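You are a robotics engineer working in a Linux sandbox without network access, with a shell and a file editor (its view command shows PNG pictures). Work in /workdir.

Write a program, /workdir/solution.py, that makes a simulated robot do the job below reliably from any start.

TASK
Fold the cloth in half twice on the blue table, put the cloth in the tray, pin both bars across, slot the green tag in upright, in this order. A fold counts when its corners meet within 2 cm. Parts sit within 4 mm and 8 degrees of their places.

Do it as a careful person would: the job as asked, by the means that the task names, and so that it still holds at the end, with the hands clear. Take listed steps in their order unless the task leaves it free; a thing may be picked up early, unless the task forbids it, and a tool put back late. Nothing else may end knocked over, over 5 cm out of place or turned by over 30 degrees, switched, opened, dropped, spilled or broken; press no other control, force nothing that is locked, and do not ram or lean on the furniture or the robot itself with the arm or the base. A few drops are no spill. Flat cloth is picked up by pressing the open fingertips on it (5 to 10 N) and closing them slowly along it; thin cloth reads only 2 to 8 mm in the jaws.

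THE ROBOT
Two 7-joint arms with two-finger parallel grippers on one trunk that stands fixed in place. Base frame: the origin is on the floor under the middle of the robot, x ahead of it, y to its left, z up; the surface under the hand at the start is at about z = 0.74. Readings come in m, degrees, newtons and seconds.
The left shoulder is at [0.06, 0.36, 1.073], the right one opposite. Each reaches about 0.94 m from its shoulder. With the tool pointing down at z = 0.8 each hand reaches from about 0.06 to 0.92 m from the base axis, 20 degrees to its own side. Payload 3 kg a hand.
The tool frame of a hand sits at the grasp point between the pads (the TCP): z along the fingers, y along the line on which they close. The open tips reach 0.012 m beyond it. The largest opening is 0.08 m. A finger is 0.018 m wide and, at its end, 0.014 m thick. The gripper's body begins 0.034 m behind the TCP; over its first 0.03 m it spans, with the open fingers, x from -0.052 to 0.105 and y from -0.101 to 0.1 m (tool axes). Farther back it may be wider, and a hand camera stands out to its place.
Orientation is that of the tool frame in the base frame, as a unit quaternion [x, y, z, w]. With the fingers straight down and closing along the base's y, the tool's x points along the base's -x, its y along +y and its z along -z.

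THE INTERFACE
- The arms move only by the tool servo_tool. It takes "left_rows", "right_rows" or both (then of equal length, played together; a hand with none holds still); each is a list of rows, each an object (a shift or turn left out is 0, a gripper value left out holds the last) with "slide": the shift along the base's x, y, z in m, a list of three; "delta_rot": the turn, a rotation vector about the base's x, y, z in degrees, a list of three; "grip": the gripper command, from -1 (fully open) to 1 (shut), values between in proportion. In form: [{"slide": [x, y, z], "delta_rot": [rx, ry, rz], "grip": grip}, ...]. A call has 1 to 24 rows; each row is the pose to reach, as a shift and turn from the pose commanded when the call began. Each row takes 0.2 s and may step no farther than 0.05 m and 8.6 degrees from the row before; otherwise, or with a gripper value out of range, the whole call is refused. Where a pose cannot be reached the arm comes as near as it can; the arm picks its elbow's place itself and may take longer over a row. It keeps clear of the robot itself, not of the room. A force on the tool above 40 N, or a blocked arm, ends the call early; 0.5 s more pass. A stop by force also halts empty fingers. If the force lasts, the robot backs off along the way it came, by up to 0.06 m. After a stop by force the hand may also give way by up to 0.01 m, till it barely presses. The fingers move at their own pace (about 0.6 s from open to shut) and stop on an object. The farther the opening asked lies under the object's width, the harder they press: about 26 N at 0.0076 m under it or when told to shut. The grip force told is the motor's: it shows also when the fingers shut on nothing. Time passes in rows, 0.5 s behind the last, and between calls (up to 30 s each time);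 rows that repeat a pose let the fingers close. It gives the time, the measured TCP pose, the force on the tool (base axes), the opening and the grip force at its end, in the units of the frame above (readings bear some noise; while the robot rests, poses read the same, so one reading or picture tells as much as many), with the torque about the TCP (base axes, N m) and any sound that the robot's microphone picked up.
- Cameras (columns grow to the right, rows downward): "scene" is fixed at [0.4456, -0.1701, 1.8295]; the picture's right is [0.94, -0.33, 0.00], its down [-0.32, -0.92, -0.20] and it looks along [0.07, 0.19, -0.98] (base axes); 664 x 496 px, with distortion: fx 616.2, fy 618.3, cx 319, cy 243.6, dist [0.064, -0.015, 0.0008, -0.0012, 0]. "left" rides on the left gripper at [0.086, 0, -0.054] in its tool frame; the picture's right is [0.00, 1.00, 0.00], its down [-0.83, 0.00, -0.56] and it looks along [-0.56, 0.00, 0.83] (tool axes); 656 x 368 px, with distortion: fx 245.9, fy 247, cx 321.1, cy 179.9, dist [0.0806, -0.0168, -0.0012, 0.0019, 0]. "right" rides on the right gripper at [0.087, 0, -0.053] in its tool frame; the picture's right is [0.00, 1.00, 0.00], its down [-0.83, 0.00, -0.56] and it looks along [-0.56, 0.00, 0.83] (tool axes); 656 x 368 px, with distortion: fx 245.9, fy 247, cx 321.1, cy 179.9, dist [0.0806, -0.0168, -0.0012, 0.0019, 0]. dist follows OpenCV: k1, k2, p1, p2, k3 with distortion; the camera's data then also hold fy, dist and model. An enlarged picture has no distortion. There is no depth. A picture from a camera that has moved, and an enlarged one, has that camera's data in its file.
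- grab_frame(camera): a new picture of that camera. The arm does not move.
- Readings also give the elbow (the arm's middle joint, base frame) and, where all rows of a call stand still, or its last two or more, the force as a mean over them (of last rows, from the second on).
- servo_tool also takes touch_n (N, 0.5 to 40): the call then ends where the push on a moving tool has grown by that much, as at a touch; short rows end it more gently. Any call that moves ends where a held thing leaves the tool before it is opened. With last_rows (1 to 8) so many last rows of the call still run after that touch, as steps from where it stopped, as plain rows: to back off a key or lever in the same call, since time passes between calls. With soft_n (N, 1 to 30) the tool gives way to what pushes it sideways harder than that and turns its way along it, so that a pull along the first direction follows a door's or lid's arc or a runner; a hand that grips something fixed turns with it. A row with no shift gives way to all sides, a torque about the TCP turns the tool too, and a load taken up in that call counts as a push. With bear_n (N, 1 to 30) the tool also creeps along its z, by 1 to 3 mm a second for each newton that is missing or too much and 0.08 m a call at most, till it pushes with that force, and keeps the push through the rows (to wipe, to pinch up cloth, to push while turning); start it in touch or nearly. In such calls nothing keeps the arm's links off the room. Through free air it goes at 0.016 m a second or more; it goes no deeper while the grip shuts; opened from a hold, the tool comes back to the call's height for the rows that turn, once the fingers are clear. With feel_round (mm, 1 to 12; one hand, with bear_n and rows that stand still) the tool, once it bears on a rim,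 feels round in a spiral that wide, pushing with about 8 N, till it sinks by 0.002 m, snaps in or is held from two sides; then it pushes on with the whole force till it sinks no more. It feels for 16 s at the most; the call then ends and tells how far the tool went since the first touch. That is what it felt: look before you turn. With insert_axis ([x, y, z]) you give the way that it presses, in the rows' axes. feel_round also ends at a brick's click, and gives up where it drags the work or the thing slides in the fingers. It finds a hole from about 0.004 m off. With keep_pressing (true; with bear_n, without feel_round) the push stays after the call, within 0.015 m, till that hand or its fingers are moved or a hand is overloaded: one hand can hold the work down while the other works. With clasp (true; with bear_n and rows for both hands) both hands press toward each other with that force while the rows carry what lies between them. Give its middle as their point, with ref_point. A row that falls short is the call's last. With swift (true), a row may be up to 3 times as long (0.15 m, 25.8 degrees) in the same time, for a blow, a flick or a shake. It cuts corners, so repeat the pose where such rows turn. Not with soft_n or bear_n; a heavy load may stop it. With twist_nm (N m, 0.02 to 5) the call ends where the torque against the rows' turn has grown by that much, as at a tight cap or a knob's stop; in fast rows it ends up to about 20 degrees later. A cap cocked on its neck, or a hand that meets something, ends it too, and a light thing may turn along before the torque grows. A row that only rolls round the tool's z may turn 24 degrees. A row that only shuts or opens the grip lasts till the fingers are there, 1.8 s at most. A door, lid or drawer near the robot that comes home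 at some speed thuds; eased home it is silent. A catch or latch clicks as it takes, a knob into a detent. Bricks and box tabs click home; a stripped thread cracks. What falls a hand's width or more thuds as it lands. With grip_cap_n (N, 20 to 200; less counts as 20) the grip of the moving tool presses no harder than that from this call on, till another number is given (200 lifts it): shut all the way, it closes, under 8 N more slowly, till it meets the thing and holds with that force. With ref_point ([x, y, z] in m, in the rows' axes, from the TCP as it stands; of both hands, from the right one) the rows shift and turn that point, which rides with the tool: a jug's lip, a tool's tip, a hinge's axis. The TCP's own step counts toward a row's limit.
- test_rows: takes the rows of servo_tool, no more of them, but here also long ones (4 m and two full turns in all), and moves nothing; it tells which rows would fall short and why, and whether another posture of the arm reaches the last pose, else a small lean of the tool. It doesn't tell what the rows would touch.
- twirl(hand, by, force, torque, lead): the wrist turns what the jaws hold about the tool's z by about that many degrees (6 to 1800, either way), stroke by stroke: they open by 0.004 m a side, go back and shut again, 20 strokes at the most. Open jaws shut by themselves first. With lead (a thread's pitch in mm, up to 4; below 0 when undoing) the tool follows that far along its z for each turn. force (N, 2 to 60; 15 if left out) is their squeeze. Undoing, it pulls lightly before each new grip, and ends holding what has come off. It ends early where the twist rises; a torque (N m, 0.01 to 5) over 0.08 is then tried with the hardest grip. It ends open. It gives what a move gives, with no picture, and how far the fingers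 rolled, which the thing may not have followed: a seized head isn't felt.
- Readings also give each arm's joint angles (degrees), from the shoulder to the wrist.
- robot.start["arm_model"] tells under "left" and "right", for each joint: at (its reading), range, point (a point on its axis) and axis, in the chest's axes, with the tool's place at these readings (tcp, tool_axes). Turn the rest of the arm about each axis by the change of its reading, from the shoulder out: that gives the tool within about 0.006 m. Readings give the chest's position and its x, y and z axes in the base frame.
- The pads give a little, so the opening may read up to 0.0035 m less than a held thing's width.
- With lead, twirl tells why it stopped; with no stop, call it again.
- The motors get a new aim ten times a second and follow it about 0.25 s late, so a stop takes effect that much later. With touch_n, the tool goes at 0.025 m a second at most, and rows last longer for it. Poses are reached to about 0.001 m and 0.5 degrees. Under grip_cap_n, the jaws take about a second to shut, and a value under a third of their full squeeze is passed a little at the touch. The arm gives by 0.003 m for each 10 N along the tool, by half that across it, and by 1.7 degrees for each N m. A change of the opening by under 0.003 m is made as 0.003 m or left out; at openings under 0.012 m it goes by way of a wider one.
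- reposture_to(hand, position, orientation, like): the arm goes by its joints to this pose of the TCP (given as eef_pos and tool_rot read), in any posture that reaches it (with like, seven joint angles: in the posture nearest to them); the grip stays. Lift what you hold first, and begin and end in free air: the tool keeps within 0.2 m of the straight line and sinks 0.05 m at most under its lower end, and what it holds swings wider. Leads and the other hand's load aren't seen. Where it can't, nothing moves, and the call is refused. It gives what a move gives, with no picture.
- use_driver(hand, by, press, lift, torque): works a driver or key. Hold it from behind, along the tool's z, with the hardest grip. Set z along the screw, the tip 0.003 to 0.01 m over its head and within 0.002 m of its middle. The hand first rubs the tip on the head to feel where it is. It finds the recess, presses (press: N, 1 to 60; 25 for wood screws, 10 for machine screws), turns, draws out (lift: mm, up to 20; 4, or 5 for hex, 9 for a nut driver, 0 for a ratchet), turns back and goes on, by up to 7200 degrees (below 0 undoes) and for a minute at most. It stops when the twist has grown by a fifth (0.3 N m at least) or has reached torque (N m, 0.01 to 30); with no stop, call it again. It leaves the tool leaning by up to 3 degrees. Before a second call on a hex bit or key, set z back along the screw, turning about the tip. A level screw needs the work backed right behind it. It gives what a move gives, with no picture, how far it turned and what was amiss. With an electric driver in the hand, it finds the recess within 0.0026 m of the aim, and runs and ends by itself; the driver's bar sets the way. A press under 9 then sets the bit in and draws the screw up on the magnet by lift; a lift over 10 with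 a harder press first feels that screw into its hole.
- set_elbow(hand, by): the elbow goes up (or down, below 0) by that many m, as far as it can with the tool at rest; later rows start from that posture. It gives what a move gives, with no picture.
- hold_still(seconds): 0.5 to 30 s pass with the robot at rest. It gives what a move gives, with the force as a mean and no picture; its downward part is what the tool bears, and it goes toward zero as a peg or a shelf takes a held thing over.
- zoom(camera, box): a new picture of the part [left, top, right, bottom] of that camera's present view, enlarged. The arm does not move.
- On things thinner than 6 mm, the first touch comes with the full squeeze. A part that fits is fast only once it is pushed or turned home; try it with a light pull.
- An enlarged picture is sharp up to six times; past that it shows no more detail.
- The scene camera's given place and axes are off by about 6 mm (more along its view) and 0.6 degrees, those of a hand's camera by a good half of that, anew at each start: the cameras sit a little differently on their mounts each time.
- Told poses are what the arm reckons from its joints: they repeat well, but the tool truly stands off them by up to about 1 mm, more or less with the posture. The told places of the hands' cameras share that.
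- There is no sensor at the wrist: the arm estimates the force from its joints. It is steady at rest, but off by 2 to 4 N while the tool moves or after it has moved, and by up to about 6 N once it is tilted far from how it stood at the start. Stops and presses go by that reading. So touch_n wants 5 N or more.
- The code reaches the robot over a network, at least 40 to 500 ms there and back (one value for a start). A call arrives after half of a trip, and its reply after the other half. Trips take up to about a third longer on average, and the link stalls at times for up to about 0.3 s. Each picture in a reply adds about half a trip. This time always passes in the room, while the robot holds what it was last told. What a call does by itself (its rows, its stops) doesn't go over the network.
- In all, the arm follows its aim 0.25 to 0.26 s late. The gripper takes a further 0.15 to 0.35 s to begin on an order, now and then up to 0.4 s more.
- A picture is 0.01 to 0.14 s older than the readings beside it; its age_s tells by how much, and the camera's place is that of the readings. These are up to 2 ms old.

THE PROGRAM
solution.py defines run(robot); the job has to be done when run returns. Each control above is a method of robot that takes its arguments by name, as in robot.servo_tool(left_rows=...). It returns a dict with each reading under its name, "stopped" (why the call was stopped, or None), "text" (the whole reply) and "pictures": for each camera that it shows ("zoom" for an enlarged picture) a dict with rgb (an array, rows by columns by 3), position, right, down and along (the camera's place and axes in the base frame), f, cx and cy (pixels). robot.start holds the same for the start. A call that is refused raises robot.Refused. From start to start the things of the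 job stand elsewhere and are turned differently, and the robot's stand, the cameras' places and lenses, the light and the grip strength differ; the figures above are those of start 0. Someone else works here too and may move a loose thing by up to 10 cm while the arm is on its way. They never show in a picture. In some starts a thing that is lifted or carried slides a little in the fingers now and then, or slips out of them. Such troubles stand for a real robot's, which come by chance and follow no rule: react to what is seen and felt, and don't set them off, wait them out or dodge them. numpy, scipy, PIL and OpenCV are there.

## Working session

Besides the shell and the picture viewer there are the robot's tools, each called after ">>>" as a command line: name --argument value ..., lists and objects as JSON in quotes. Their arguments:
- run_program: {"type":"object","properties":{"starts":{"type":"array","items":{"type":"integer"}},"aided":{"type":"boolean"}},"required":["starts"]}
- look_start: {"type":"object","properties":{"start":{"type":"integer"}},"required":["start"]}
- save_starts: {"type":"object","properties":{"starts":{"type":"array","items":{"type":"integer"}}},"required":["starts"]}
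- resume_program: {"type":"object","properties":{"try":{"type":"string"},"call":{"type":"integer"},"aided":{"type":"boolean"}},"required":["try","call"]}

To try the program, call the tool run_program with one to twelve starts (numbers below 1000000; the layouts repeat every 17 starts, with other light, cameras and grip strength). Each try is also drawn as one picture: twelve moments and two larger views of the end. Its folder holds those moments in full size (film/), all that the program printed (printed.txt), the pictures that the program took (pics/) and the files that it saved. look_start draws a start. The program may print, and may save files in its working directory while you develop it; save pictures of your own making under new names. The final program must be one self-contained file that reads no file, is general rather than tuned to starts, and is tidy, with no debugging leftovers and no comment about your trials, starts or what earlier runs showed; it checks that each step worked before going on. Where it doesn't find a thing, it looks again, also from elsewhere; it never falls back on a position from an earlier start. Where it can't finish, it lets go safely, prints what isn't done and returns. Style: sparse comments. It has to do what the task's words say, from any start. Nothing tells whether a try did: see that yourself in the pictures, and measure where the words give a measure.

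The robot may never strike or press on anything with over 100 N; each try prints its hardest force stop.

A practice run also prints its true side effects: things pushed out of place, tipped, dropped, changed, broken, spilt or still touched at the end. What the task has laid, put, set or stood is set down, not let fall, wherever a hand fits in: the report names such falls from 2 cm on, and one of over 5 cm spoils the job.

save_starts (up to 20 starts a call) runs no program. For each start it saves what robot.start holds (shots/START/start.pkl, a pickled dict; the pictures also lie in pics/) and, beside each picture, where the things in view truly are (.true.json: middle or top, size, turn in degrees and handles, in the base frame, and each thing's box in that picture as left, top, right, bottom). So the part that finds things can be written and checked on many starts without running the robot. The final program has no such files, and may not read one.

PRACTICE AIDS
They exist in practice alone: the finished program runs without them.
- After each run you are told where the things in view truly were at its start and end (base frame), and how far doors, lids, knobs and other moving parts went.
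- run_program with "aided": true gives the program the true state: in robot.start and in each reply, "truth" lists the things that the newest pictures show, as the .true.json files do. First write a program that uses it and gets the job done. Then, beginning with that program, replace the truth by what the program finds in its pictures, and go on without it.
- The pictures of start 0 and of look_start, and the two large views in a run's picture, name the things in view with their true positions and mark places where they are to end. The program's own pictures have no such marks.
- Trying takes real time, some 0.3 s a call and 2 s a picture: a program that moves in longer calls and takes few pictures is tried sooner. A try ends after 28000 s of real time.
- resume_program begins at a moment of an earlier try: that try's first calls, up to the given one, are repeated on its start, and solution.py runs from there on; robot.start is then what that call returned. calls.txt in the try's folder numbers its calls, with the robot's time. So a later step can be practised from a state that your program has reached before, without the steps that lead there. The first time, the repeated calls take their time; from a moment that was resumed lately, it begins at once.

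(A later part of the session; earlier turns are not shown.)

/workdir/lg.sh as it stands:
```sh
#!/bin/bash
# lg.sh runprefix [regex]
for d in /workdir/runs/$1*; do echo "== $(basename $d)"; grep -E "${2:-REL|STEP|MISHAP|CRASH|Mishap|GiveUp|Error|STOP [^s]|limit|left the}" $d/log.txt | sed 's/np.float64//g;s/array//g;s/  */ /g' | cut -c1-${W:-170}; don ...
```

```bash
cd /workdir; sed -n 1,380p src/e_job.py
```

```text
class Job:
    def __init__(self, robot):
        self.arms = Arms(robot)
        self.corner = self.cloth = self.tray = self.tag = self.rod = self.leg = self.back_tip = None
        self.hem = self.corners = None
        self.bars = []
        self.offset = ROD_GRIP
        self.to_do = ["fold the cloth twice", "put it in the tray", "pin both bars", "slot the green tag"]

    def spot(self, x, y, z):
        """A place measured from the table's near right corner."""
        return level(self.corner + vec(x, y, 0), z)

    def attempt(self, step, *hands, tries=4):
        """Repeats a step till it works; after a mishap the hands let go and draw back."""
        for _ in range(tries):
            try:
                return step()
            except Mishap as mishap:
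                trouble = mishap
                note("MISHAP", step.__name__, mishap)  # dbg
                self.arms.let_go(*hands)
                for hand in hands:
                    self.arms.settle(hand)
        raise GiveUp(trouble)

    # Finding things

    def overviews(self, middle):
        """Wide views of the table: the scene camera's first, then the hands'."""
        arms = self.arms
        arms.home(*HANDS)
        yield arms.view("scene")
        for hand, yaw, offset in (("right", 0, -0.1), ("left", 0, 0.15), ("right", 50, 0), ("left", -50, 0)):
            view = arms.look(hand, level(middle + offset * Y, TABLE), yaw, 10, 0.48)
            arms.home(hand)
            yield view

    def survey(self):
        middle = vec(0.6, 0, TABLE)
        for view in self.overviews(middle):
            self.corner = find_table(view) if self.corner is None else self.corner
            self.cloth = self.cloth or find_cloth(view, middle - 0.1 * Y, 0.25)
            self.tray = self.tray or find_tray(view, middle + 0.2 * Y, 0.25)
            check(self, "survey")  # dbg
            if self.corner is not None and self.cloth and self.tray:
                return
        raise GiveUp("the table, the cloth and the tray were not all found")

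    def calibrate(self, hand):
        """Corrects the hand's camera by three views of the open cloth; gives the last, widest one."""
        arms, side = self.arms, SIDE[hand]
        for _ in range(3):
            middle = self.cloth[0]
            end = middle + side * 0.1 * Y
            views = [arms.look(hand, end, -160 * side, 0, 0.27), arms.look(hand, end, -90 * side, 10, 0.19),
                     arms.look(hand, middle - 0.02 * X, 0, 8, 0.42)]
            self.cloth = find_cloth(views[-1], middle, 0.12) or self.cloth
            mount = find_mount(views, *self.cloth)
            note("mount", hand, mount is not None and (np.degrees(mount[:3]), mount[3:] * 1000))  # dbg
            if mount is not None:
                arms.mount[hand] = mount
                return views[-1]
        raise GiveUp(f"the {hand} camera could not be checked on the cloth")

    def prepare(self):
        self.survey()
        self.calibrate("left")
        self.arms.home("left")
        view = self.calibrate("right")
        corner = find_table(view)
        if corner is not None and np.linalg.norm(corner - self.corner) < 0.04:
            self.corner = corner
        self.bars = find_bars(view, self.spot(0.38, 0.2, TABLE), 0.2)
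        green = find_green(view, self.spot(0.35, 0.35, TAG_TOP), 0.25)
        self.tag = (self.spot(0.3, 0.35, TAG_TOP) if green is None else green.mean(0)), 90
        check(self, "survey")  # dbg

    def locate_tray(self, hand):
        for yaw, distance in ((90, 0.33), (90, 0.42), (30, 0.45)):
            for _ in range(2):
                guess = self.tray[0]
                found = find_tray(self.arms.look(hand, guess, -SIDE[hand] * yaw, 5, distance), guess, 0.13)
                if not found:
                    break
                self.tray = found
                check(self, "tray")  # dbg
                if np.linalg.norm(found[0] - guess) < 0.03:
                    return
        raise GiveUp("the tray is not to be seen")

    def locate_bar(self, guess, yaw=0):
        """The middle and heading of the loose bar nearest to the robot, and any other one in sight."""
        views = [(guess, yaw, 0.28), (guess, yaw, 0.42), (guess, 60, 0.36),
                 (self.spot(0.25, 0.2, TABLE), 0, 0.45), (self.spot(0.25, 0.5, TABLE), 50, 0.45)]
        for target, yaw, distance in views:
            for _ in range(2):
                view = self.arms.look("right", target, yaw, 5, distance, width=0.08)
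                loose = [bar for bar in find_bars(view, target, 0.2) if gap_to(bar[0], self.tray, TRAY) > 0]
                if not loose:
                    break
                nearest, *others = sorted(loose, key=lambda bar: bar[0][0])
                self.bars = others or [bar for bar in self.bars if gap_to(bar[0], nearest, BAR) > 0.01]
                bar = refine_bar(view, *nearest)
                if bar and np.linalg.norm(bar[0] - target) < 0.05 and distance < 0.3:
                    check(self, "bar", *bar)  # dbg
                    return *bar, others
                target, distance = nearest[0], 0.28
        raise GiveUp("a bar is not to be seen")

    def locate_rod(self):
        """Finds the bar that lies under the cloth by its bare end."""
        middle, course = self.rod
        self.arms.home("left")
        for yaw, distance in ((course, 0.28), (course, 0.36), (course + 40, 0.3)):
            found = find_rod(self.arms.look("right", middle, yaw, 5, distance, width=0.08), middle, course)
            if found:
                self.rod = found
                check(self, "bar", *found)  # dbg
                return
        raise GiveUp("the bar under the cloth is not to be seen")

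    def locate_tag(self, hand, guess):
        """The green tag's place and heading, and whether it stands upright."""
        wide = [(self.spot(0.25, y, TAG_TOP), 0.4) for y in (0.3, 0.5)]
        for target, distance in [(guess, 0.2), (guess, 0.32), *wide]:
            for _ in range(3):
                view = self.arms.look(hand, level(target, TAG_TOP), 0, -5, distance, width=0.08)
                green = find_green(view, level(target, TAG_TOP), 0.25)
                if green is None:
                    break
                place = green.mean(0)
                if distance < 0.3 and np.linalg.norm((place - target)[:2]) < 0.03:
                    fallen = find_fallen_tag(view, place)
                    if fallen:
                        # Only a tag that lies flat keeps its outline when seen from elsewhere.
                        again = find_fallen_tag(self.arms.look(hand, fallen[0], -50 * SIDE[hand], -5, 0.25), place)
                        fallen = fallen if again and np.linalg.norm(again[0] - fallen[0]) < 0.012 else None
                    found = fallen or find_tag(view, place)
                    note("REL tag", found, bool(fallen), [(t["centre"], t["yaw"], t["tilt"]) for t in truths("green tag")])  # dbg
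                    if found:
                        return *found, not fallen
                target, distance = place, 0.2
        raise GiveUp("the green tag is not to be seen")

    def cloth_ends(self, width):
        """Brings each hand over its end of the flat cloth; gives the middles of those ends."""
        arms = self.arms
        for _ in range(4):
            middle, yaw = self.cloth
            along = heading(yaw + 90)
            for hand in HANDS:
                arms.rise(hand, 0.85)
            arms.move({hand: (level(middle + SIDE[hand] * 0.15 * along, 0.86), opposed(hand, yaw + 90, 5))
                       for hand in HANDS}, width=0.08, rest=1)
            views = {hand: arms.view(hand) for hand in HANDS}
            ends = {hand: find_cloth_end(views[hand], middle + SIDE[hand] * CLOTH[1] / 2 * along,
                                         SIDE[hand] * along, width) for hand in HANDS}
            check(self, "ends", ends)  # dbg
            if all(end is not None for end in ends.values()):
                self.cloth = (ends["left"] + ends["right"]) / 2, bearing(ends["left"] - ends["right"]) - 90
                return ends
            arms.home("left")
            self.cloth = find_cloth(arms.look("right", middle, 0, 8, 0.42), middle, 0.15, width) or self.cloth
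        raise GiveUp("the cloth does not lie as it should")

    # Handling the bars

    def choose_grip(self, middle, course, others):
        """How far short of a bar's middle the hand can reach it and has room, if anywhere."""
        along, across = heading(course), heading(course + 90)
        for offset in (ROD_GRIP, 0.1):
            point = level(middle - offset * along, BAR_GRIP)
            tips = point + np.outer([-0.023, 0.023], across)
            room = [gap_to(self.tag[0] + np.outer([0, 0.06], X), (point - 0.027 * along, course), (0.19, 0.23)),
                    gap_to(tips, self.tray, TRAY), *(gap_to(tips, bar, BAR) for bar in others)]
            if np.min(room) > 0.008 and stretch("right", point, facing(course, BAR_PITCH)) < STRETCH:
                return offset
        return None

    def way_out(self, middle, course):
        """How far a bar has to go back along itself to be clear of the tags."""
        tip = middle + BAR[0] / 2 * heading(course) - self.tag[0]
        return min(0.24, max(tip[1] + 0.07, 0) / max(heading(course)[1], 0.5)) * (tip[0] > -0.06)

    def draw_bar(self, middle, course):
        """Slides a bar that cannot be gripped into the open, with both fingertips pressed on its end."""
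        arms, along = self.arms, heading(course)
        point = level(middle - 0.095 * along, TABLE + BAR_HEIGHT)
        position, turn = leaning("right", point + 0.012 * Z, facing(wrap(course - 90, 180)), point, along, 26)
        back = -max(self.way_out(middle, course), 0.06) * along
        nearer = -max(np.linalg.norm((point + back - SHOULDER["right"])[:2]) - 0.74, 0) * X
        self.bars.insert(0, (middle + back + nearer, course))
        arms.go("right", position + 0.08 * Z, turn, width=0.02)
        arms.go("right", position + 0.015 * Z, step=0.02)
        arms.go("right", position - 0.003 * Z, step=0.003, touch_n=6)
        arms.grip(["right"], [None] * 4, bear_n=6)
        arms.trace(["right"], [back, back + nearer], 0.008, bear_n=6)
        arms.rise("right", 0.88)

    def close_on_bar(self, point, turn, width):
        arms = self.arms
        arms.rise("right", point[2] + 0.07)
        arms.go("right", point + 0.07 * Z, turn, width=width)
        arms.go("right", point + 0.025 * Z, step=0.015)
        if not arms.lower("right", point):
            raise Mishap("the fingers met something above the bar")
        arms.grip(["right"], [0], grip_cap_n=200)
        if abs(arms.width("right") - BAR[1]) > 0.004:
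            raise Mishap("the bar was missed")

    def bar_slide(self):
        """How far the held bar lies ahead of its place in the right hand, judged by its near hole."""
        position, turn = self.arms.pose("right")
        frame = turn * facing(0, BAR_PITCH).inv()
        expected = position + frame.apply(vec(self.offset - HOLE, 0, TABLE + BAR_HEIGHT - BAR_GRIP))
        hole = find_hole(self.arms.view("right", fingers=False), expected, frame.apply(X), frame.apply(Y))
        note("in hand", None if hole is None else frame.inv().apply(hole - expected) * 1000)  # dbg
        check(self, "held", "right")  # dbg
        return np.inf if hole is None else (hole - expected) @ frame.apply(X)

    def set_bar_down(self, middle, course):
        """Carries the held bar low over the table, and lays it with its middle at the given place."""
        arms = self.arms
        position, turn = arms.pose("right")
        point = level(middle - self.offset * heading(course), BAR_GRIP)
        self.bars.insert(0, (level(middle, TABLE + BAR_HEIGHT), course))
        turn = spin(Z, course - yaw_of(turn)) * turn
        arms.go("right", self.spot(0.16, 0.2, max(position[2], 0.86)), turn, step=0.03)
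        arms.settle("right", 12)
        arms.go("right", level(point, position[2]), step=0.03)
        arms.go("right", point + 0.03 * Z, step=0.02)
        arms.lower("right", point)
        arms.grip(["right"], [0.04])
        arms.trace(["right"], [0.025 * Z, 0.06 * heading(course) + 0.105 * Z], 0.025)

    def take_bar(self):
        """Lifts a loose bar by its near end and brings it round the tags into the open.

        Gives the slide that the camera reads for a bar that has not slid.
        """
        arms = self.arms
        for _ in range(4):
            guess = min((bar[0] for bar in self.bars), key=lambda middle: middle[0], default=self.spot(0.38, 0.2, TABLE))
            middle, course, others = self.locate_bar(guess)
            course = 70 + wrap(course - 70, 180)
            self.offset = self.choose_grip(middle, course, others)
            note("grip", self.offset, others)  # dbg
            if self.offset:
                break
            self.draw_bar(middle, course)
        else:
            raise GiveUp("a bar lies where it cannot be gripped")
        self.bars.insert(0, (middle, course))
        point = level(middle - self.offset * heading(course), BAR_GRIP)
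        self.close_on_bar(point, facing(course, BAR_PITCH), 0.033)
        slide = self.bar_slide()
        if abs(slide) > 0.008:
            raise Mishap("the bar was moved")
        arms.shift(["right"], 0.04 * Z, step=0.01)
        arms.trace(["right"], [-self.way_out(middle, course) * heading(course),
                               self.spot(0.16, 0.11, BAR_GRIP) - point], 0.025)
        self.bars.pop(0)
        return slide

    # The first fold

    def check_cloth_held(self):
        if not all(0.001 < self.arms.width(hand) < 0.012 for hand in HANDS):
            raise Mishap("the cloth is not in both hands")

    def pinch_midline(self):
        """Gathers both ends of the midline; the jaws stand a little askew, as the cloth's corners do."""
        arms = self.arms
        ends, course = self.cloth_ends(CLOTH[0]), self.cloth[1] + 90
        arms.move({hand: (level(ends[hand] - SIDE[hand] * 0.026 * heading(course), TABLE + 0.022),
                          opposed(hand, course - 7, 5)) for hand in HANDS}, step=0.025, width=0.044)
        for hand in HANDS:
            arms.shift([hand], -0.014 * Z, step=0.002, touch_n=5)
        arms.grip(HANDS, [0.044, 0.044, *np.linspace(0.044, 0, 9), 0, 0], bear_n=5, grip_cap_n=40)
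        self.check_cloth_held()
        arms.move({hand: (arms.place(hand) + 0.045 * Z, opposed(hand, course, 5)) for hand in HANDS}, step=0.012)
        arms.shift(HANDS, 0.085 * Z, step=0.012)
        self.check_cloth_held()

    def pinch_fold(self, ends):
        """Takes the folded strip up again by its fold, sliding the fingers up to it from outside."""
        arms, yaw = self.arms, self.cloth[1]
        across, along = heading(yaw), heading(yaw + 90)
        arms.move({hand: (level(ends[hand] - 0.056 * across - SIDE[hand] * 0.033 * along, TABLE + 0.067),
                          opposed(hand, yaw + 90, 5)) for hand in HANDS}, width=0.04)
        arms.trace(HANDS, [-0.05 * Z, 0.01 * across - 0.05 * Z], 0.01)
        arms.grip(HANDS, [0.03, 0.02, 0.01, 0], grip_cap_n=40)
        self.check_cloth_held()
        arms.trace(HANDS, [0.1 * t * across + 0.123 * (1 - (1 - t) ** 1.3) * Z for t in np.linspace(0.1, 1, 10)], 0.013)
        self.check_cloth_held()
        way = arms.place("left") - arms.place("right")
        slack = (CLOTH[1] - 0.066) * unit(way) - way
        if slack @ way > 0.002:
            arms.move({hand: (arms.place(hand) + SIDE[hand] * 0.45 * slack, arms.turn(hand)) for hand in HANDS}, step=0.01)

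    def drape(self, middle, yaw):
        """Lays the cloth that hangs by its fold down as a strip, trailing the hems so that none curls."""
        arms, paths = self.arms, {}
        start = level(middle + 0.1 * heading(yaw), TABLE + 0.139)
        arms.swing(HANDS, arms.between(), start, yaw + 90 - bearing(arms.place("left") - arms.between()), pace=3)
        chain = spin(Z, yaw).apply([(0, 0, -0.012), (-0.045, 0, -0.026), (-0.08, 0, -0.037), (-0.15, 0, -0.119)])
        for hand in HANDS:
            paths[hand] = [(*leaning(hand, point, opposed(hand, yaw + 90, 5), point), None)
                           for point in arms.place(hand) + walk(chain, 0.01)]
        self.cloth = middle, yaw
        arms.play(paths)
        arms.grip(HANDS, [0.04, 0.04])
        arms.shift(HANDS, 0.1 * Z, step=0.025)
        strip(self, "draped")  # dbg

    def fold_lengthwise(self):
        self.pinch_midline()
        self.drape(self.spot(0.23, 0.22, TABLE), 0)

    # The second fold

    def lay_out_rod(self):
        """Lays a bar across the table's near edge, to fold the strip over."""
        self.arms.home("left")
        self.take_bar()
        place = self.spot(0.052, 0.233, TABLE + BAR_HEIGHT)
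        self.set_bar_down(place, 0)
        self.arms.settle("right")
        middle, course, _ = self.locate_bar(place - 0.02 * X)
        self.rod = middle, wrap(course, 180)
        if np.linalg.norm(middle - place) > 0.015 or abs(self.rod[1]) > 3:
            self.bars.insert(0, self.rod)
            raise Mishap("the bar does not lie where it was put")

    def drape_over_rod(self):
        """Lays the strip across the rod, a little off its middle, till it lies so."""
        aim, bias = vec(EDGE - ROD_GRIP - CLOTH[0] / 4, -ROD_LEAD, 0), vec(0.005, 0, 0)
        for again in range(5):
            ends = self.cloth_ends(CLOTH[0] / 2)
            middle, course = self.rod
            miss = spin(Z, -course).apply(self.cloth[0] - middle) - aim
            note("REL strip miss", np.round(miss[:2] * 1000, 1), "yaw", round(self.cloth[1] - course, 1))  # dbg
            if abs(miss[0]) < 0.012 and abs(miss[1]) < 0.005 and abs(self.cloth[1] - course) < 4:
                return
            bias -= 0.5 * np.clip(miss, -0.01, 0.01) * (again > 0)
            self.pinch_fold(ends)
            self.drape(middle + spin(Z, course).apply(aim + bias), course)
            self.locate_rod()
        raise GiveUp("the strip does not come to lie right over the bar")

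    def rod_axes(self):
        """The way the held rod points, and the way that the cloth is laid down across it."""
        course = yaw_of(self.arms.turn("right"))
        return heading(course), heading(course - 90)

    def leg_tip(self, side, length):
        """Where a leg's corners hang, if it is that long and that far ahead of the rod."""
        along, ahead = self.rod_axes()
        return self.arms.place("right") + EDGE * along + side * ahead - length * Z

    def level_rod(self):
        """Tilts the right hand till the rod, which may have sagged in the fingers, is level."""
        arms, length = self.arms, self.offset + BAR[0] / 2
        position, (along, ahead) = arms.place("right"), self.rod_axes()
        tip = position + length * along + (TABLE - BAR_GRIP) * Z
        for _ in range(4):
            sag = find_sag(arms.look("left", tip - 0.09 * Z, bearing(-along), -30, 0.24), tip, ahead)
            note("REL sag", round(sag * 1000, 1))  # dbg
            check(self, "held", "right")  # dbg
            if abs(sag) < 0.004:
                return
            arms.go("right", position, spin(ahead, np.clip(np.degrees(sag / length), -2, 8)) * arms.turn("right"))
        raise Mishap("the rod does not come level")

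    def measure_leg(self):
        """How far the front leg hangs below the hand, by a low view and one from above."""
        arms, usual = self.arms, self.leg_tip(0.019, 0.198)
```

```bash
cd /workdir; sed -n 381,720p src/e_job.py
```

```text
        position, (along, _) = arms.place("right"), self.rod_axes()
        views = [arms.look("left", usual, bearing(-along), -30, 0.26, True)]
        say(self, "A")  # dbg
        arms.go("left", position + (SPAN + 0.11) * along + 0.03 * Z, facing(bearing(-along), BAR_PITCH))
        arms.go("left", position + SPAN * along + 0.03 * Z, rest=2)
        views.append(arms.zoom("left", usual))
        tips = [find_leg_tip(view, usual, along) for view in views]
        slopes = [(tip - view.eye) @ along / (view.eye - tip)[2] for tip, view in zip(tips, views)]
        length = (position - usual)[2] + (tips[1] - tips[0]) @ along / (slopes[0] - slopes[1])
        note("REL leg", round(length * 1000, 1))  # dbg
        if not 0.15 < length < 0.25:
            raise Mishap("the cloth does not hang as it should")
        return length

    def clamp(self):
        """Levels the rod and measures the cloth on it; then the left hand grips the rod through the cloth."""
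        arms = self.arms
        along, ahead = self.rod_axes()
        arms.grip(["left"], [0.06, 0.06])
        arms.rise("left", arms.place("right")[2] + 0.03)
        arms.go("left", arms.place("right") + (SPAN + 0.17) * along + 0.03 * Z, facing(bearing(-along), BAR_PITCH))
        self.level_rod()
        self.leg = self.measure_leg()
        arms.shift(["left"], -0.026 * Z, step=0.013)
        arms.grip(["left"], [*np.repeat([0.048, 0.04, 0.035, 0.031, 0.028], 2), 0], grip_cap_n=40)
        if abs(arms.width("left") - BAR[1] - 0.003) > 0.005:
            raise Mishap("the left hand missed the rod")
        usual = self.leg_tip(-0.025, LEGS - self.leg)
        tip = find_leg_tip(arms.zoom("left", usual), usual, along) - arms.place("right")
        self.back_tip = vec(tip @ along, tip @ ahead)
        say(self, "C")  # dbg
        note("REL back", np.round(self.back_tip * 1000, 1))  # dbg

    def unclamp(self):
        arms, along = self.arms, self.rod_axes()[0]
        arms.grip(["left"], [0.044])
        arms.trace(["left"], [0.014 * along + 0.02 * Z, 0.07 * along + 0.09 * Z], 0.025)

    def grip_rod(self):
        arms = self.arms
        middle, course = self.rod
        self.offset = ROD_GRIP
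        point, turn = level(middle - ROD_GRIP * heading(course), BAR_GRIP), facing(course, BAR_PITCH)
        arms.home("left")
        arms.go("right", level(middle + 0.07 * heading(course), 0.92), turn, width=0.04)
        arms.settle("right")
        self.close_on_bar(point, turn, 0.04)
        if abs(self.bar_slide()) > 0.008:
            raise Mishap("the rod was moved")

    def lift_strip(self):
        """Lifts the rod with the strip hanging over it."""
        arms = self.arms
        self.drape_over_rod()
        try:
            self.grip_rod()
            arms.go("right", level(arms.place("right"), HANG), step=0.012)
        except Mishap:
            arms.let_go("right")
            self.locate_rod()
            raise

    def present_rod(self):
        """Brings the cloth on the rod over the bare table, where the left hand takes the rod's tip."""
        position, turn = self.arms.pose("right")
        self.arms.swing(["right"], position, self.spot(0.09, 0.13, position[2]), 90 - yaw_of(turn), pace=5)
        self.arms.settle("right", 12)
        say(self, "turned")  # dbg
        self.attempt(self.clamp)

    def hang_on_rod(self):
        self.attempt(self.lay_out_rod, "right", tries=6)
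        self.attempt(self.lift_strip, *HANDS)
        self.arms.swing(["right"], np.zeros(3), 0.12 * X, 0)
        self.arms.settle("right", 12)

    def trail(self, length, floor, depth):
        """Lands a hanging leg and drags it, sinking by that depth, till its hem lies flat."""
        ahead = self.rod_axes()[1]
        touch = (floor + length - self.arms.place("right")[2]) * Z
        self.arms.trace(HANDS, [touch + 0.009 * Z, touch + 0.04 * ahead - 0.58 * depth * Z, touch + 0.07 * ahead - depth * Z])

    def see_hem(self, floor, side):
        near = level(self.leg_tip(side, 0), floor + 0.001)
        return find_hem(self.arms.zoom("left", near), near, self.rod_axes()[0])

    def lay_front_leg(self, floor):
        arms, ahead = self.arms, self.rod_axes()[1]
        self.trail(self.leg, floor, 0.019)
        say(self, "drag")  # dbg
        for pull in (0.012, 0.03, 0.045):
            arms.trace(HANDS, [pull * ahead, (pull - 0.033) * ahead], 0.01)
            self.hem = self.see_hem(floor, 0)
            if self.hem is not None:
                return
        raise GiveUp("the hem is not seen where it was laid")

    def lay_back_leg(self, floor):
        """Lands the back leg behind the front one's hem, and drags it on till their corners meet."""
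        arms, length = self.arms, LEGS - self.leg
        along, ahead = self.rod_axes()
        hem = self.hem.mean(0) - arms.place("right")
        side = np.clip(hem @ along - self.back_tip[0] - 0.007, -0.022, 0.02)
        say(self, "hover")  # dbg
        note("REL hem", round(hem @ ahead * 1000, 1), round(hem @ along * 1000, 1), "side", round(side * 1000, 1))  # dbg
        start, down = (hem @ ahead - 0.026) * ahead, (floor + length + 0.012 - arms.place("right")[2]) * Z
        arms.trace(HANDS, [start + down, start + down + side * along], 0.01)
        say(self, "shifted")  # dbg
        self.trail(length, floor, 0.026)
        say(self, "trailed")  # dbg
        back = self.see_hem(floor, -0.075)
        note("BACK", back is not None and back.tolist(), self.hem.tolist(), floor)  # dbg
        k = corners(self)[0]; miss = (self.hem.mean(0) - k[[3, 0]].mean(0)) @ ahead  # dbg
        note("REL backmiss", round(miss * 1000, 1), back is not None and ((self.hem.mean(0) - back) @ ahead * 1000).round())  # dbg
        if miss > 0.001:
            arms.shift(HANDS, min(miss, 0.04) * ahead, step=0.005)
        say(self, "dragged")  # dbg

    def lay(self, floor, room=np.inf):
        """Lays the hanging cloth down folded, and leans the fold forward as far as there is room."""
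        arms, ahead = self.arms, self.rod_axes()[1]
        self.lay_front_leg(floor)
        self.lay_back_leg(floor)
        position, self.corners = arms.place("right"), self.hem[:, :2]
        onward = max(min(self.hem.mean(0) @ ahead + 0.098, room) - position @ ahead, 0) * ahead
        arms.trace(HANDS, [(TABLE + 0.085 - position[2]) * Z, onward + (TABLE + 0.068 - position[2]) * Z])
        arms.shift(HANDS, -0.014 * Z, step=0.005, touch_n=8)
        say(self, "laid")  # dbg
        self.unclamp()

    def check_corners(self):
        """The left hand looks down on the corners; gives how far apart they lie."""
        along, ahead = self.rod_axes()
        view = self.arms.look("left", self.hem[0] + 0.015 * ahead, bearing(-along), 0, 0.2, True)
        note("HEM", self.hem.tolist())  # dbg
        say(self, "free")  # dbg
        corners = find_corners(view, self.hem, along)
        if corners is None:
            return np.inf
        self.corners = corners
        note("REL estimate", round(np.linalg.norm(corners[:, None] - corners, axis=2).max() * 1000, 1))  # dbg
        return np.linalg.norm(corners[:, None] - corners, axis=2).max()

    def fold_crosswise(self):
        """Lays the cloth down from the rod, again if its corners do not meet."""
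        arms = self.arms
        for slack in SLACKS:
            self.present_rod()
            arms.swing(HANDS, np.zeros(3), min(max(0.44 - arms.place("right")[0], -0.04), 0) * X, 0)
            self.lay(TABLE)
            arms.shift(["right"], vec(0.008, 0, -0.031), step=0.012)
            if self.check_corners() < MEET + slack:
                return
            self.attempt(self.take_up_again, "right")
        raise GiveUp("the cloth's corners do not meet")

    def take_up_again(self):
        """Lifts the folded cloth with the rod short of the fold, so that the front leg hangs longer."""
        arms = self.arms
        if not arms.holds("right"):
            self.locate_rod()
            self.grip_rod()
        arms.home("left")
        position, (along, ahead) = arms.place("right"), self.rod_axes()
        position = level(position + (min(self.corners @ ahead[:2]) + 0.138 - position @ ahead) * ahead, TABLE + 0.025)
        self.rod = level(position + self.offset * along, TABLE + BAR_HEIGHT), bearing(along)
        arms.go("right", position, step=0.006)
        self.lift_rod(HANG)

    def lift_rod(self, height):
        """Lifts the rod on a curve back over the corners, which then have least way to slide."""
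        arms, (along, ahead) = self.arms, self.rod_axes()
        overhang = np.mean(self.corners @ along[:2]) - arms.place("right") @ along - EDGE
        arms.shift(["right"], np.clip(overhang, -0.02, 0.03) * along, step=0.006)
        say(self, "pushed")  # dbg
        rise = (height - arms.place("right")[2]) * Z
        arms.trace(["right"], [0.12 * rise, 0.4 * rise - 0.03 * ahead, 0.72 * rise - 0.08 * ahead, rise - 0.11 * ahead])

    def lay_in_tray(self):
        arms = self.arms
        for _ in range(3):
            middle, yaw = self.tray
            goal = level(middle + spin(Z, yaw).apply(vec(-0.106, 0.065 - EDGE, 0)), HANG + 0.02)
            arms.swing(HANDS, arms.place("right"), goal, yaw + 90 - yaw_of(arms.turn("right")))
            seen = find_tray(arms.view("left"), middle, 0.13)
            note("REL tray now", seen and (seen[0] - middle) * 1000)  # dbg
            if not seen or np.linalg.norm(seen[0] - middle) < 0.01:
                break
            self.tray = seen
        self.lay(TABLE + 0.004, middle @ self.rod_axes()[1] + PINS[1] - 0.02)
        note("REL rod in tray", np.round((arms.place("right") - middle) * 1000))  # dbg

    def stow(self):
        """Moves the folded cloth into the tray, again if the corners do not meet there, and draws the rod out."""
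        self.attempt(self.take_up_again, "right")
        self.locate_tray("left")
        for slack in SLACKS:
            self.present_rod()
            self.lay_in_tray()
            if self.check_corners() < MEET + slack - 0.0015:
                break
            self.arms.home("left")
            self.lift_rod(HANG + 0.02)
        else:
            raise GiveUp("the cloth's corners do not meet in the tray")
        self.arms.shift(["right"], -0.19 * self.rod_axes()[0], step=0.012)
        if self.check_corners() > MEET + 0.006:
            raise GiveUp("the fold came apart as the bar was drawn out")
        self.arms.home("left")

    # Pinning and tagging

    def push_home(self, hand, seat, loose):
        """Lowers the held part into its seat; if it lands on a rim, it is tried all round, first along `loose`."""
        arms, height = self.arms, self.arms.place(hand)[2]
        for i, j in sorted(product(range(-2, 3), range(-1, 2)), key=lambda hop: hop[0] ** 2 + 1.5 * hop[1] ** 2):
            point = seat + 0.003 * (i * loose + j * np.cross(Z, loose))
            arms.rise(hand, height)
            arms.go(hand, level(point, height), rest=1)
            arms.lower(hand, point - 0.002 * Z, 0.003, 6)
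            note("seat", (arms.place(hand) - seat) * 1000)  # dbg
            if arms.place(hand)[2] < seat[2] + 0.004:
                return point
        return None

    def pin_bar(self, pins):
        """Sets a loose bar on the pair of pins that stands this far from the tray's middle."""
        arms = self.arms
        still = self.take_bar()
        self.locate_tray("left")
        arms.home("left")
        middle, course = self.tray[0] + pins * heading(self.tray[1]), self.tray[1] + 90
        along, turn = heading(course), facing(course, BAR_PITCH)
        seat = level(middle - self.offset * along, BAR_GRIP + RIM - TABLE)
        arms.go("right", level(arms.place("right"), seat[2] + 0.045), turn)
        arms.go("right", seat + 0.045 * Z, rest=1)
        slide = self.bar_slide() - still
        if abs(slide) < 0.008:
            arms.go("right", seat - slide * along + 0.028 * Z, step=0.01)
            point = self.push_home("right", seat - slide * along, along)
            if point is not None:
                arms.grip(["right"], [0.034, 0.034])
                middle = level(point + (self.offset + slide) * along, RIM)
                if is_pinned(arms.look("right", middle, course - 90, -10, 0.27, width=0.08), middle, course):
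                    return
                self.close_on_bar(point, turn, 0.04)
            arms.rise("right", seat[2] + 0.045)
        self.set_bar_down(self.spot(0.1, 0.21, TABLE), 90)
        raise Mishap("the bar did not go onto its pins")

    def pin_bars(self):
        with suppress(Mishap):
            self.set_bar_down(self.spot(0.1, 0.21, TABLE), 90)
        for pins in PINS:
            self.attempt(lambda: self.pin_bar(pins), "right", tries=5)

    def take_standing_tag(self, hand, top, course):
        """Lifts the tag by its faces; gives the hand's shift and turn over a pocket that faces the robot."""
        arms, yaw = self.arms, -90 * SIDE[hand]
        arms.go(hand, top + 0.05 * Z, facing(yaw + wrap(course - 90, 180)), width=0.03)
        arms.lower(hand, level(top, TAG_GRIP), force=6)
        arms.grip([hand], [0.012, 0])
        if not 0.001 < arms.width(hand) < 2 * TAG_THICKNESS:
            raise Mishap("the tag was missed")
        arms.shift([hand], 0.06 * Z, step=0.008)
        return np.zeros(3), facing(yaw)

    def take_fallen_tag(self, middle, course):
        """Slides the tag into the open, and there takes it by its edges with the hand leaning forward."""
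        arms, clearing = self.arms, self.spot(0.15, 0.2, TABLE)
        for _ in range(4):
            if np.linalg.norm(middle - clearing) < 0.05 and abs(course) < 30:
                break
            arms.go("right", middle + 0.1 * Z, facing(90), width=0)
            arms.go("right", middle + 0.03 * Z, step=0.02)
            arms.go("right", middle + 0.005 * Z, step=0.003, touch_n=5)
            arms.grip(["right"], [None] * 4, bear_n=6)
            arms.go("right", level(clearing, arms.place("right")[2]), step=0.006, bear_n=6)
            arms.go("right", arms.place("right"), facing(90 - np.clip(course, -90, 150)), bear_n=6)
            middle, course, _ = self.locate_tag("right", clearing)
        point = middle + 0.023 * heading(course)
        arms.go("right", point + 0.08 * Z, facing(course, 40), width=0.064)
        arms.go("right", point + 0.025 * Z, step=0.02)
        arms.go("right", point + 0.005 * Z, step=0.002, touch_n=5)
        arms.shift(["right"], 0.0015 * Z)
        arms.grip(["right"], [0.056, 0])
        if abs(arms.width("right") - TAG[0]) > 0.005:
            raise Mishap("the tag was missed")
        height = arms.place("right")[2] - TABLE - TAG_THICKNESS / 2
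        arms.go("right", level(point, TAG_GRIP + 0.06), step=0.01)
        return -height * X, facing(0, -50)

    def slot_tag(self):
        arms, stand = self.arms, self.tag[0]
        pocket = self.tray[0] + POCKET * heading(self.tray[1])
        hand = min(HANDS, key=lambda h: max(stretch(h, level(p, TAG_GRIP), facing(0)) for p in (stand, pocket)))
        arms.home(*HANDS)
        self.locate_tray(hand)
        square = spin(Z, self.tray[1])
        pocket = level(self.tray[0] + square.apply(POCKET * X), TAG_GRIP - 0.001)
        place, course, upright = self.locate_tag(hand, stand)
        self.tag = place, course
        if upright:
            shift, turn = self.take_standing_tag(hand, place, course)
        else:
            arms.home(hand)
            hand = "right"
            shift, turn = self.take_fallen_tag(place, course)
        seat, turn, position = pocket + square.apply(shift), square * turn, arms.place(hand)
        arms.go(hand, vec(seat[0] + 0.02, min(position[1], seat[1]), position[2]), turn, step=0.03)
        arms.go(hand, level(seat, position[2]), step=0.03)
        arms.go(hand, seat + 0.04 * Z, step=0.01, rest=2)
        check(self, "held", hand)  # dbg
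        if self.push_home(hand, seat, square.apply(X)) is None:
            arms.rise(hand, position[2])
            arms.go(hand, self.spot(0.15, 0.25, position[2]))
            raise Mishap("the tag did not go into its pocket")
        arms.grip([hand], [arms.width(hand) + 0.018] * 2)
        place, course, upright = self.locate_tag(hand, pocket)
        self.tag = place, course
        if not upright or np.linalg.norm((place - pocket)[:2]) > 0.007:
            raise Mishap("the tag does not stand in its pocket")

    def work(self):
        self.prepare()
        self.attempt(self.fold_lengthwise, *HANDS)
        self.hang_on_rod()
        self.fold_crosswise()
        self.to_do.pop(0)
        self.stow()
        self.to_do.pop(0)
        self.pin_bars()
        self.to_do.pop(0)
        self.attempt(self.slot_tag, *HANDS)
        self.to_do.pop(0)
```

```bash
cd /workdir; W=150 ./lg.sh 100 "MISHAP|CRASH|STOP [^s]"
```

```text
== 100_start85
 345.8 MISHAP <lambda> stopped in row 2 (right hand): the held thing left the tool; the commanded pose is now the measured one
 363.5 MISHAP <lambda> stopped in row 11 (right hand): the held thing left the tool; the commanded pose is now the measured one
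 568.2 MISHAP slot_tag the tag did not go into its pocket
 606.3 MISHAP slot_tag stopped in row 3 (left hand): the held thing left the tool; the commanded pose is now the measured one
 638.1 MISHAP slot_tag stopped in row 4 (left hand): the held thing left the tool; the commanded pose is now the measured one
 733.4 MISHAP slot_tag the tag did not go into its pocket
 742.0 CRASH ^^^^^^^^^^^^^^^^^^^^^^^^^^^^^^^^^^^^^^^^^^^^^^^^^^^^^^^^^^^ | File "solution.py", line 221, in steps | note("STEP", name, "call", robot.n
== 100_start87
 99.7 MISHAP lay_out_rod stopped in row 5 (right hand): the held thing left the tool; the commanded pose is now the measured one
 365.1 CRASH f.lay_in_tray() | ~~~~~~~~~~~~~~~~^^ | File "solution.py", line 1361, in lay_in_tray | self.lay(TABLE + 0.004, middle @ self.rod_axes()[1
== 100_start88
== 100_start89
 610.4 CRASH P("pin_bars"), A("slot_tag", *HANDS)]) | ~~~~~^^^^^^^^^^^^^^^^^^^^^^^^^^^^^^^^^^^^^^^^^^^^^^^^^^^^^^^^^^^^^^^^^^^^^^^^^^^^^^^^^^^^^^^^^^^
== 100_start92
 88.0 CRASH ^^^^^^^^^^^^^^^^^^^ | File "solution.py", line 811, in attempt | return step() | File "solution.py", line 1111, in fold_lengthwise | self.
== 100_start93
 98.5 MISHAP lay_out_rod the fingers met something above the bar
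 439.4 MISHAP clamp the cloth is not seen hanging from the rod
 449.8 MISHAP clamp the cloth is not seen hanging from the rod
 460.9 MISHAP clamp the cloth is not seen hanging from the rod
 471.5 MISHAP clamp the cloth is not seen hanging from the rod
 471.5 CRASH ^^^^^^^^^^^^^^^^^^^^^^^^^^^^^^^^^^^^^^ | File "solution.py", line 221, in steps | note("STEP", name, "call", robot.n); step() | ~~~~^^ | 
== 100_start94
 67.8 MISHAP fold_lengthwise the cloth is not in both hands
 430.1 MISHAP clamp the cloth does not hang as it should
 440.6 MISHAP clamp the cloth does not hang as it should
 451.4 MISHAP clamp the cloth does not hang as it should
 462.1 MISHAP clamp the cloth does not hang as it should
 462.1 CRASH ^^^^^^^^^^^^^^^^^^^^^^^^^^^^^^^^^^ | File "solution.py", line 221, in steps | note("STEP", name, "call", robot.n); step() | ~~~~^^ | File
== 100_start95
```

```bash
cd /workdir; for s in 87 89 93; do W=125 ./lg.sh 100_start$s "REL (draped|C|strip|leg|hover|hem|trailed|backmiss|dragged|laid|free|pushed|estimate|turned)|MISHAP|STEP|STOP [^s]"; done; grep CRASH runs/100_start8[79]/log.txt | rev | cut -c1-150 | rev
```

```text
== 100_start87
 0.0 STEP prepare call 0
 35.7 STEP fold_lengthwise call 19
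 79.2 REL draped L [-1. 4. -1.] R [-6. 3. -2.] from rod None top 0.756
 79.2 STEP hang_on_rod call 33
 99.7 MISHAP lay_out_rod stopped in row 5 (right hand): the held thing left the tool; the commanded pose is now the measured 
 143.2 REL strip miss [130.9 12.8] yaw 0.2
 163.6 REL draped L [ 0. 7. -2.] R [-2. 4. -2.] from rod [112. -31. -14.] top 0.771
 177.2 REL strip miss [ 2.5 -3.2] yaw 0.4
 201.3 STEP fold_crosswise call 100
 210.0 REL turned x -20 -14 14 22 | u 195 200 190 191 | L 109 121 209 212 | GAP 111 top 1.002 p20
 222.7 REL leg 212.0
 228.6 REL C x -35 -27 13 19 | u 195 199 193 196 | L 105 122 208 211 | GAP 119 top 1.006 p24
 235.0 REL hover x -32 -29 -5 -0 | u 196 196 192 196 | L 106 122 192 192 | GAP 93 top 0.945 p25
 235.0 REL hem -2.4 195.0 side -10.6
 239.5 REL trailed x -46 -58 -45 -42 | u 202 204 203 207 | L 95 99 98 99 | GAP 16 top 0.851 p25
 239.5 REL backmiss 7.8 [95. 95.]
 240.8 REL dragged x -49 -61 -53 -50 | u 203 205 203 207 | L 93 99 98 99 | GAP 14 top 0.851 p26
 243.9 REL laid x -75 -88 -98 -95 | u 206 209 203 206 | L 48 50 51 53 | GAP 23 top 0.806 p26
 249.6 REL free x -82 -97 -106 -102 | u 213 216 210 213 | L 17 19 20 22 | GAP 24 top 0.772 p27
 249.6 REL estimate 29.8
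 258.9 REL pushed x -104 -122 -133 -130 | u 191 191 196 199 | L 19 21 22 24 | GAP 30 top 0.776 p27
 265.9 REL turned x -32 -27 10 19 | u 199 201 192 168 | L 57 80 238 252 | GAP 204 top 1.007 p27
 281.6 REL leg 243.1
 287.9 REL C x -25 -18 9 36 | u 197 200 188 167 | L 51 76 253 254 | GAP 214 top 1.005 p32
 293.7 REL hover x -26 -20 -46 19 | u 197 200 186 171 | L 51 75 223 223 | GAP 180 top 0.974 p33
 293.7 REL hem -46.0 186.6 side -22.0
 299.8 REL trailed x -28 -43 -56 22 | u 197 200 205 197 | L 49 65 68 68 | GAP 78 top 0.818 p33
 299.8 REL backmiss -8.9 [12. 12.]
 299.8 REL dragged x -28 -43 -56 22 | u 197 200 205 197 | L 49 65 68 68 | GAP 78 top 0.818 p34
 303.4 REL laid x -32 -45 -109 -31 | u 199 205 205 196 | L 34 28 53 53 | GAP 80 top 0.803 p34
 308.7 REL free x -45 -54 -116 -38 | u 197 204 206 197 | L -4 -6 22 22 | GAP 79 top 0.784 p35
 308.7 REL estimate 14.1
 308.7 STEP stow call 165
 321.5 REL pushed x -44 -67 -146 -68 | u 181 182 190 181 | L 11 2 24 24 | GAP 103 top 0.777 p35
 333.8 REL turned x 54 75 -47 31 | u 170 200 185 176 | L 237 254 254 254 | GAP 123 top 0.791 p36
 343.7 REL leg 228.4
 348.6 REL C x 54 75 -47 31 | u 170 200 184 175 | L 237 254 254 254 | GAP 123 top 0.791 p40
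== 100_start89
 0.0 STEP prepare call 0
 43.0 STEP fold_lengthwise call 20
 77.8 REL draped L [-2. 4. -1.] R [-5. 3. -2.] from rod None top 0.756
 77.8 STEP hang_on_rod call 34
 124.2 REL strip miss [127.9 13.9] yaw 0.1
 145.9 REL draped L [ 1. 6. -2.] R [-2. 4. -2.] from rod [110. -30. -14.] top 0.77
 160.4 REL strip miss [ 1.8 -5.3] yaw -0.7
 187.8 REL draped L [ 4. 8. -2.] R [-2. 4. -2.] from rod [114. -21. -14.] top 0.771
 201.4 REL strip miss [5.6 8.7] yaw -0.4
 234.0 REL draped L [25. 14. -2.] R [ 0. -3. -2.] from rod [112. -30. -14.] top 0.765
 247.2 REL strip miss [9.2 4.5] yaw -3.2
 273.6 STEP fold_crosswise call 123
 282.7 REL turned x -21 -14 14 23 | u 185 205 190 192 | L 130 137 196 193 | GAP 77 top 1.001 p24
 295.5 REL leg 194.9
 302.8 REL C x -18 -12 11 15 | u 187 205 194 194 | L 131 137 194 193 | GAP 71 top 1.005 p28
 310.1 REL hover x -12 -6 -7 -1 | u 186 205 192 194 | L 131 137 175 175 | GAP 46 top 0.926 p29
 310.1 REL hem -7.6 185.4 side -22.0
 315.0 REL trailed x -59 -56 -42 -37 | u 190 208 203 204 | L 115 115 114 115 | GAP 26 top 0.866 p29
 315.0 REL backmiss 12.9 [92. 94.]
 316.9 REL dragged x -62 -61 -54 -50 | u 192 210 203 204 | L 114 116 115 116 | GAP 18 top 0.867 p30
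 320.5 REL laid x -105 -105 -96 -91 | u 192 211 202 204 | L 48 51 52 53 | GAP 19 top 0.804 p30
 326.7 REL free x -108 -106 -96 -92 | u 197 217 207 209 | L 18 20 21 22 | GAP 20 top 0.791 p31
 326.7 REL estimate 14.2
 326.7 STEP stow call 153
 336.6 REL pushed x -118 -116 -104 -100 | u 178 197 188 190 | L 19 21 22 23 | GAP 21 top 0.788 p31
 348.4 REL turned x -25 -21 9 15 | u 176 191 179 175 | L 131 139 193 192 | GAP 73 top 1.001 p32
 359.5 REL leg 192.6
 366.4 REL C x -24 -20 8 12 | u 175 191 184 178 | L 131 137 192 193 | GAP 72 top 1.005 p36
 379.9 REL hover x -21 -15 -17 -12 | u 175 191 181 181 | L 133 139 172 173 | GAP 41 top 0.926 p38
 379.9 REL hem -18.0 180.6 side -15.4
 384.7 REL trailed x -60 -59 -40 -37 | u 175 190 196 197 | L 118 118 115 118 | GAP 32 top 0.872 p38
 384.7 REL backmiss 15.7 [-2. 13.]
 386.8 REL dragged x -65 -67 -55 -53 | u 177 192 195 196 | L 116 118 115 117 | GAP 23 top 0.872 p39
 390.4 REL laid x -107 -108 -94 -91 | u 177 194 196 197 | L 46 48 47 49 | GAP 26 top 0.803 p39
 395.4 REL free x -107 -108 -94 -91 | u 176 193 195 197 | L 46 48 47 49 | GAP 26 top 0.798 p40
 395.4 REL estimate 21.4
 401.4 REL pushed x -106 -107 -93 -90 | u 181 198 200 201 | L 46 48 47 49 | GAP 26 top 0.799 p40
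 413.1 REL turned x -23 -19 12 15 | u 187 202 194 194 | L 132 138 196 194 | GAP 73 top 1.018 p40
 425.3 REL leg 196.4
 432.3 REL C x -23 -19 5 8 | u 185 203 196 196 | L 132 138 195 194 | GAP 70 top 1.023 p44
 445.7 REL hover x -17 -10 -13 -7 | u 185 203 195 198 | L 132 138 176 176 | GAP 47 top 0.93 p46
 445.7 REL hem -11.7 196.6 side -12.6
 450.4 REL trailed x -66 -63 -44 -39 | u 183 203 208 211 | L 114 114 111 114 | GAP 39 top 0.868 p46
 450.4 REL backmiss 19.7 [-5. 15.]
 452.4 REL dragged x -69 -70 -62 -58 | u 189 206 207 210 | L 112 114 112 114 | GAP 24 top 0.868 p47
 456.0 REL laid x -107 -108 -96 -92 | u 192 210 207 210 | L 45 48 48 49 | GAP 25 top 0.804 p47
 460.6 REL free x -105 -106 -94 -90 | u 192 210 208 211 | L 45 48 48 49 | GAP 25 top 0.798 p48
 460.6 REL estimate 22.1
 468.5 REL pushed x -105 -106 -94 -90 | u 181 199 197 200 | L 45 48 48 49 | GAP 25 top 0.798 p48
 480.6 REL turned x -24 -20 11 14 | u 184 200 192 192 | L 132 139 198 195 | GAP 75 top 1.02 p48
 493.2 REL leg 197.7
 499.1 REL C x -23 -20 4 7 | u 182 201 197 197 | L 132 139 195 194 | GAP 70 top 1.023 p52
 512.3 REL hover x -17 -14 -17 -10 | u 182 202 194 198 | L 133 140 177 177 | GAP 47 top 0.929 p54
 512.3 REL hem -13.8 196.4 side -12.0
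 517.0 REL trailed x -72 -71 -45 -39 | u 186 203 206 210 | L 114 114 111 114 | GAP 41 top 0.865 p54
 517.0 REL backmiss 27.5 [-4. 26.]
 519.5 REL dragged x -76 -77 -72 -67 | u 190 207 206 210 | L 111 114 113 114 | GAP 22 top 0.865 p55
 523.0 REL laid x -107 -109 -98 -93 | u 192 209 206 210 | L 45 47 48 49 | GAP 23 top 0.801 p55
 527.8 REL free x -106 -108 -97 -92 | u 192 209 206 210 | L 45 47 48 49 | GAP 23 top 0.796 p56
 527.8 REL estimate 22.5
 534.0 REL pushed x -107 -109 -98 -93 | u 182 199 196 200 | L 45 47 48 49 | GAP 23 top 0.797 p56
 546.0 REL turned x -24 -19 12 16 | u 185 200 191 191 | L 133 142 200 198 | GAP 77 top 1.017 p56
 561.4 REL leg 195.4
 569.3 REL C x -22 -20 7 15 | u 184 203 200 201 | L 129 136 194 193 | GAP 76 top 1.024 p61
 582.5 REL hover x -16 -14 -15 -9 | u 184 205 198 201 | L 131 137 176 176 | GAP 49 top 0.93 p63
 582.5 REL hem -13.7 199.6 side -9.6
 587.2 REL trailed x -62 -61 -45 -40 | u 188 207 207 210 | L 116 116 113 116 | GAP 31 top 0.87 p63
 587.2 REL backmiss 17.0 [-4. 16.]
 589.2 REL dragged x -65 -67 -61 -57 | u 191 210 207 210 | L 113 116 115 116 | GAP 21 top 0.87 p64
 592.8 REL laid x -105 -105 -96 -92 | u 193 211 207 210 | L 44 47 48 49 | GAP 22 top 0.803 p64
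 597.6 REL free x -106 -106 -97 -93 | u 193 211 207 210 | L 44 47 48 49 | GAP 22 top 0.798 p65
 597.6 REL estimate 21.6
 605.4 REL pushed x -106 -106 -97 -93 | u 184 202 198 201 | L 44 47 48 49 | GAP 22 top 0.798 p65
 610.4 CRASH P("pin_bars"), A("slot_tag", *HANDS)]) | ~~~~~^^^^^^^^^^^^^^^^^^^^^^^^^^^^^^^^^^^^^^^^^^^^^^^^^^^^^^^^^^^^^^^^^^
== 100_start93
 0.0 STEP prepare call 0
 39.6 STEP fold_lengthwise call 20
 79.3 REL draped L [-1. 5. -1.] R [-4. 5. -2.] from rod None top 0.756
 79.3 STEP hang_on_rod call 34
 98.5 MISHAP lay_out_rod the fingers met something above the bar
 145.1 REL strip miss [126. 11.5] yaw 0.7
 167.4 REL draped L [ 2. 8. -2.] R [-2. 7. -1.] from rod [111. -24. -14.] top 0.771
 183.9 REL strip miss [3.6 2.9] yaw 0.4
 210.5 STEP fold_crosswise call 99
 223.4 REL turned x -27 -19 10 16 | u 199 195 178 194 | L 148 159 211 214 | GAP 79 top 0.993 p19
 240.3 REL leg 196.0
 247.1 REL C x -27 -14 10 20 | u 207 207 192 210 | L 130 139 194 196 | GAP 81 top 1.004 p24
 254.3 REL hover x -20 -10 -13 -11 | u 208 208 191 208 | L 130 140 175 176 | GAP 49 top 0.926 p25
 254.3 REL hem -11.2 207.8 side -5.7
 258.7 REL trailed x -57 -59 -50 -52 | u 211 209 193 212 | L 114 115 114 115 | GAP 19 top 0.865 p25
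 258.7 REL backmiss 13.9 [9. 8.]
 260.5 REL dragged x -61 -66 -63 -64 | u 210 208 193 211 | L 112 115 114 115 | GAP 18 top 0.865 p26
 264.0 REL laid x -104 -109 -104 -105 | u 211 209 193 212 | L 49 52 52 53 | GAP 19 top 0.803 p26
 270.2 REL free x -114 -118 -113 -114 | u 210 209 192 212 | L 20 22 22 23 | GAP 20 top 0.785 p27
 270.2 REL estimate 9.8
 270.2 STEP stow call 135
 279.9 REL pushed x -128 -132 -124 -128 | u 187 185 170 189 | L 20 22 22 23 | GAP 19 top 0.785 p27
 291.9 REL turned x -26 -23 17 16 | u 209 206 196 212 | L 112 122 211 212 | GAP 109 top 1.0 p28
 302.6 REL leg 210.8
 308.0 REL C x -24 -17 9 14 | u 207 206 200 216 | L 112 123 209 211 | GAP 107 top 1.004 p32
 320.6 REL hover x -27 -21 -17 -13 | u 207 206 195 216 | L 113 123 190 190 | GAP 80 top 0.944 p34
 320.6 REL hem -16.2 205.6 side -5.8
 325.7 REL trailed x -51 -58 -43 -40 | u 212 210 200 222 | L 98 100 98 100 | GAP 22 top 0.853 p34
 325.7 REL backmiss 11.1 [-1. 7.]
 327.4 REL dragged x -52 -60 -54 -51 | u 211 210 199 221 | L 98 101 100 101 | GAP 22 top 0.853 p35
 331.0 REL laid x -84 -90 -97 -94 | u 219 218 200 222 | L 46 47 48 50 | GAP 23 top 0.803 p35
 335.7 REL free x -83 -90 -96 -93 | u 219 218 200 222 | L 46 47 48 50 | GAP 23 top 0.803 p36
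 335.7 REL estimate 20.9
 343.5 REL pushed x -89 -96 -102 -99 | u 207 206 188 210 | L 46 47 48 50 | GAP 23 top 0.801 p36
 355.4 REL turned x -22 -18 13 16 | u 205 196 179 195 | L 131 143 230 236 | GAP 112 top 1.007 p36
 370.2 REL leg 215.1
 376.5 REL C x -29 -23 8 14 | u 217 209 203 218 | L 107 123 209 215 | GAP 116 top 1.025 p41
 389.1 REL hover x -34 -26 -9 -7 | u 216 208 199 219 | L 107 123 196 196 | GAP 94 top 0.95 p43
 389.1 REL hem -9.0 208.8 side -22.0
 394.5 REL trailed x -55 -68 -43 -42 | u 219 209 219 241 | L 94 96 93 96 | GAP 41 top 0.85 p43
 394.5 REL backmiss 17.3 [-0. 11.]
 396.4 REL dragged x -61 -72 -57 -59 | u 221 212 218 241 | L 85 94 85 96 | GAP 32 top 0.85 p44
 400.2 REL laid x -83 -93 -93 -93 | u 224 217 219 241 | L 46 47 48 50 | GAP 24 top 0.805 p44
 404.9 REL free x -83 -93 -93 -93 | u 224 217 219 241 | L 47 48 49 51 | GAP 24 top 0.803 p45
 404.9 REL estimate 22.1
 411.4 REL pushed x -83 -93 -93 -93 | u 194 187 189 211 | L 47 48 49 51 | GAP 24 top 0.804 p45
 423.3 REL turned x 71 98 94 110 | u 390 396 408 430 | L 267 267 267 270 | GAP 56 top 0.844 p45
 439.4 MISHAP clamp the cloth is not seen hanging from the rod
 449.8 MISHAP clamp the cloth is not seen hanging from the rod
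 460.9 MISHAP clamp the cloth is not seen hanging from the rod
 471.5 MISHAP clamp the cloth is not seen hanging from the rod
 471.5 CRASH ^^^^^^^^^^^^^^^^^^^^^^^^^^^^^^^^^^^^^^ | File "solution.py", line 221, in steps | note("STEP", name, "call", robbash: rev: command not found
bash: rev: command not found
```

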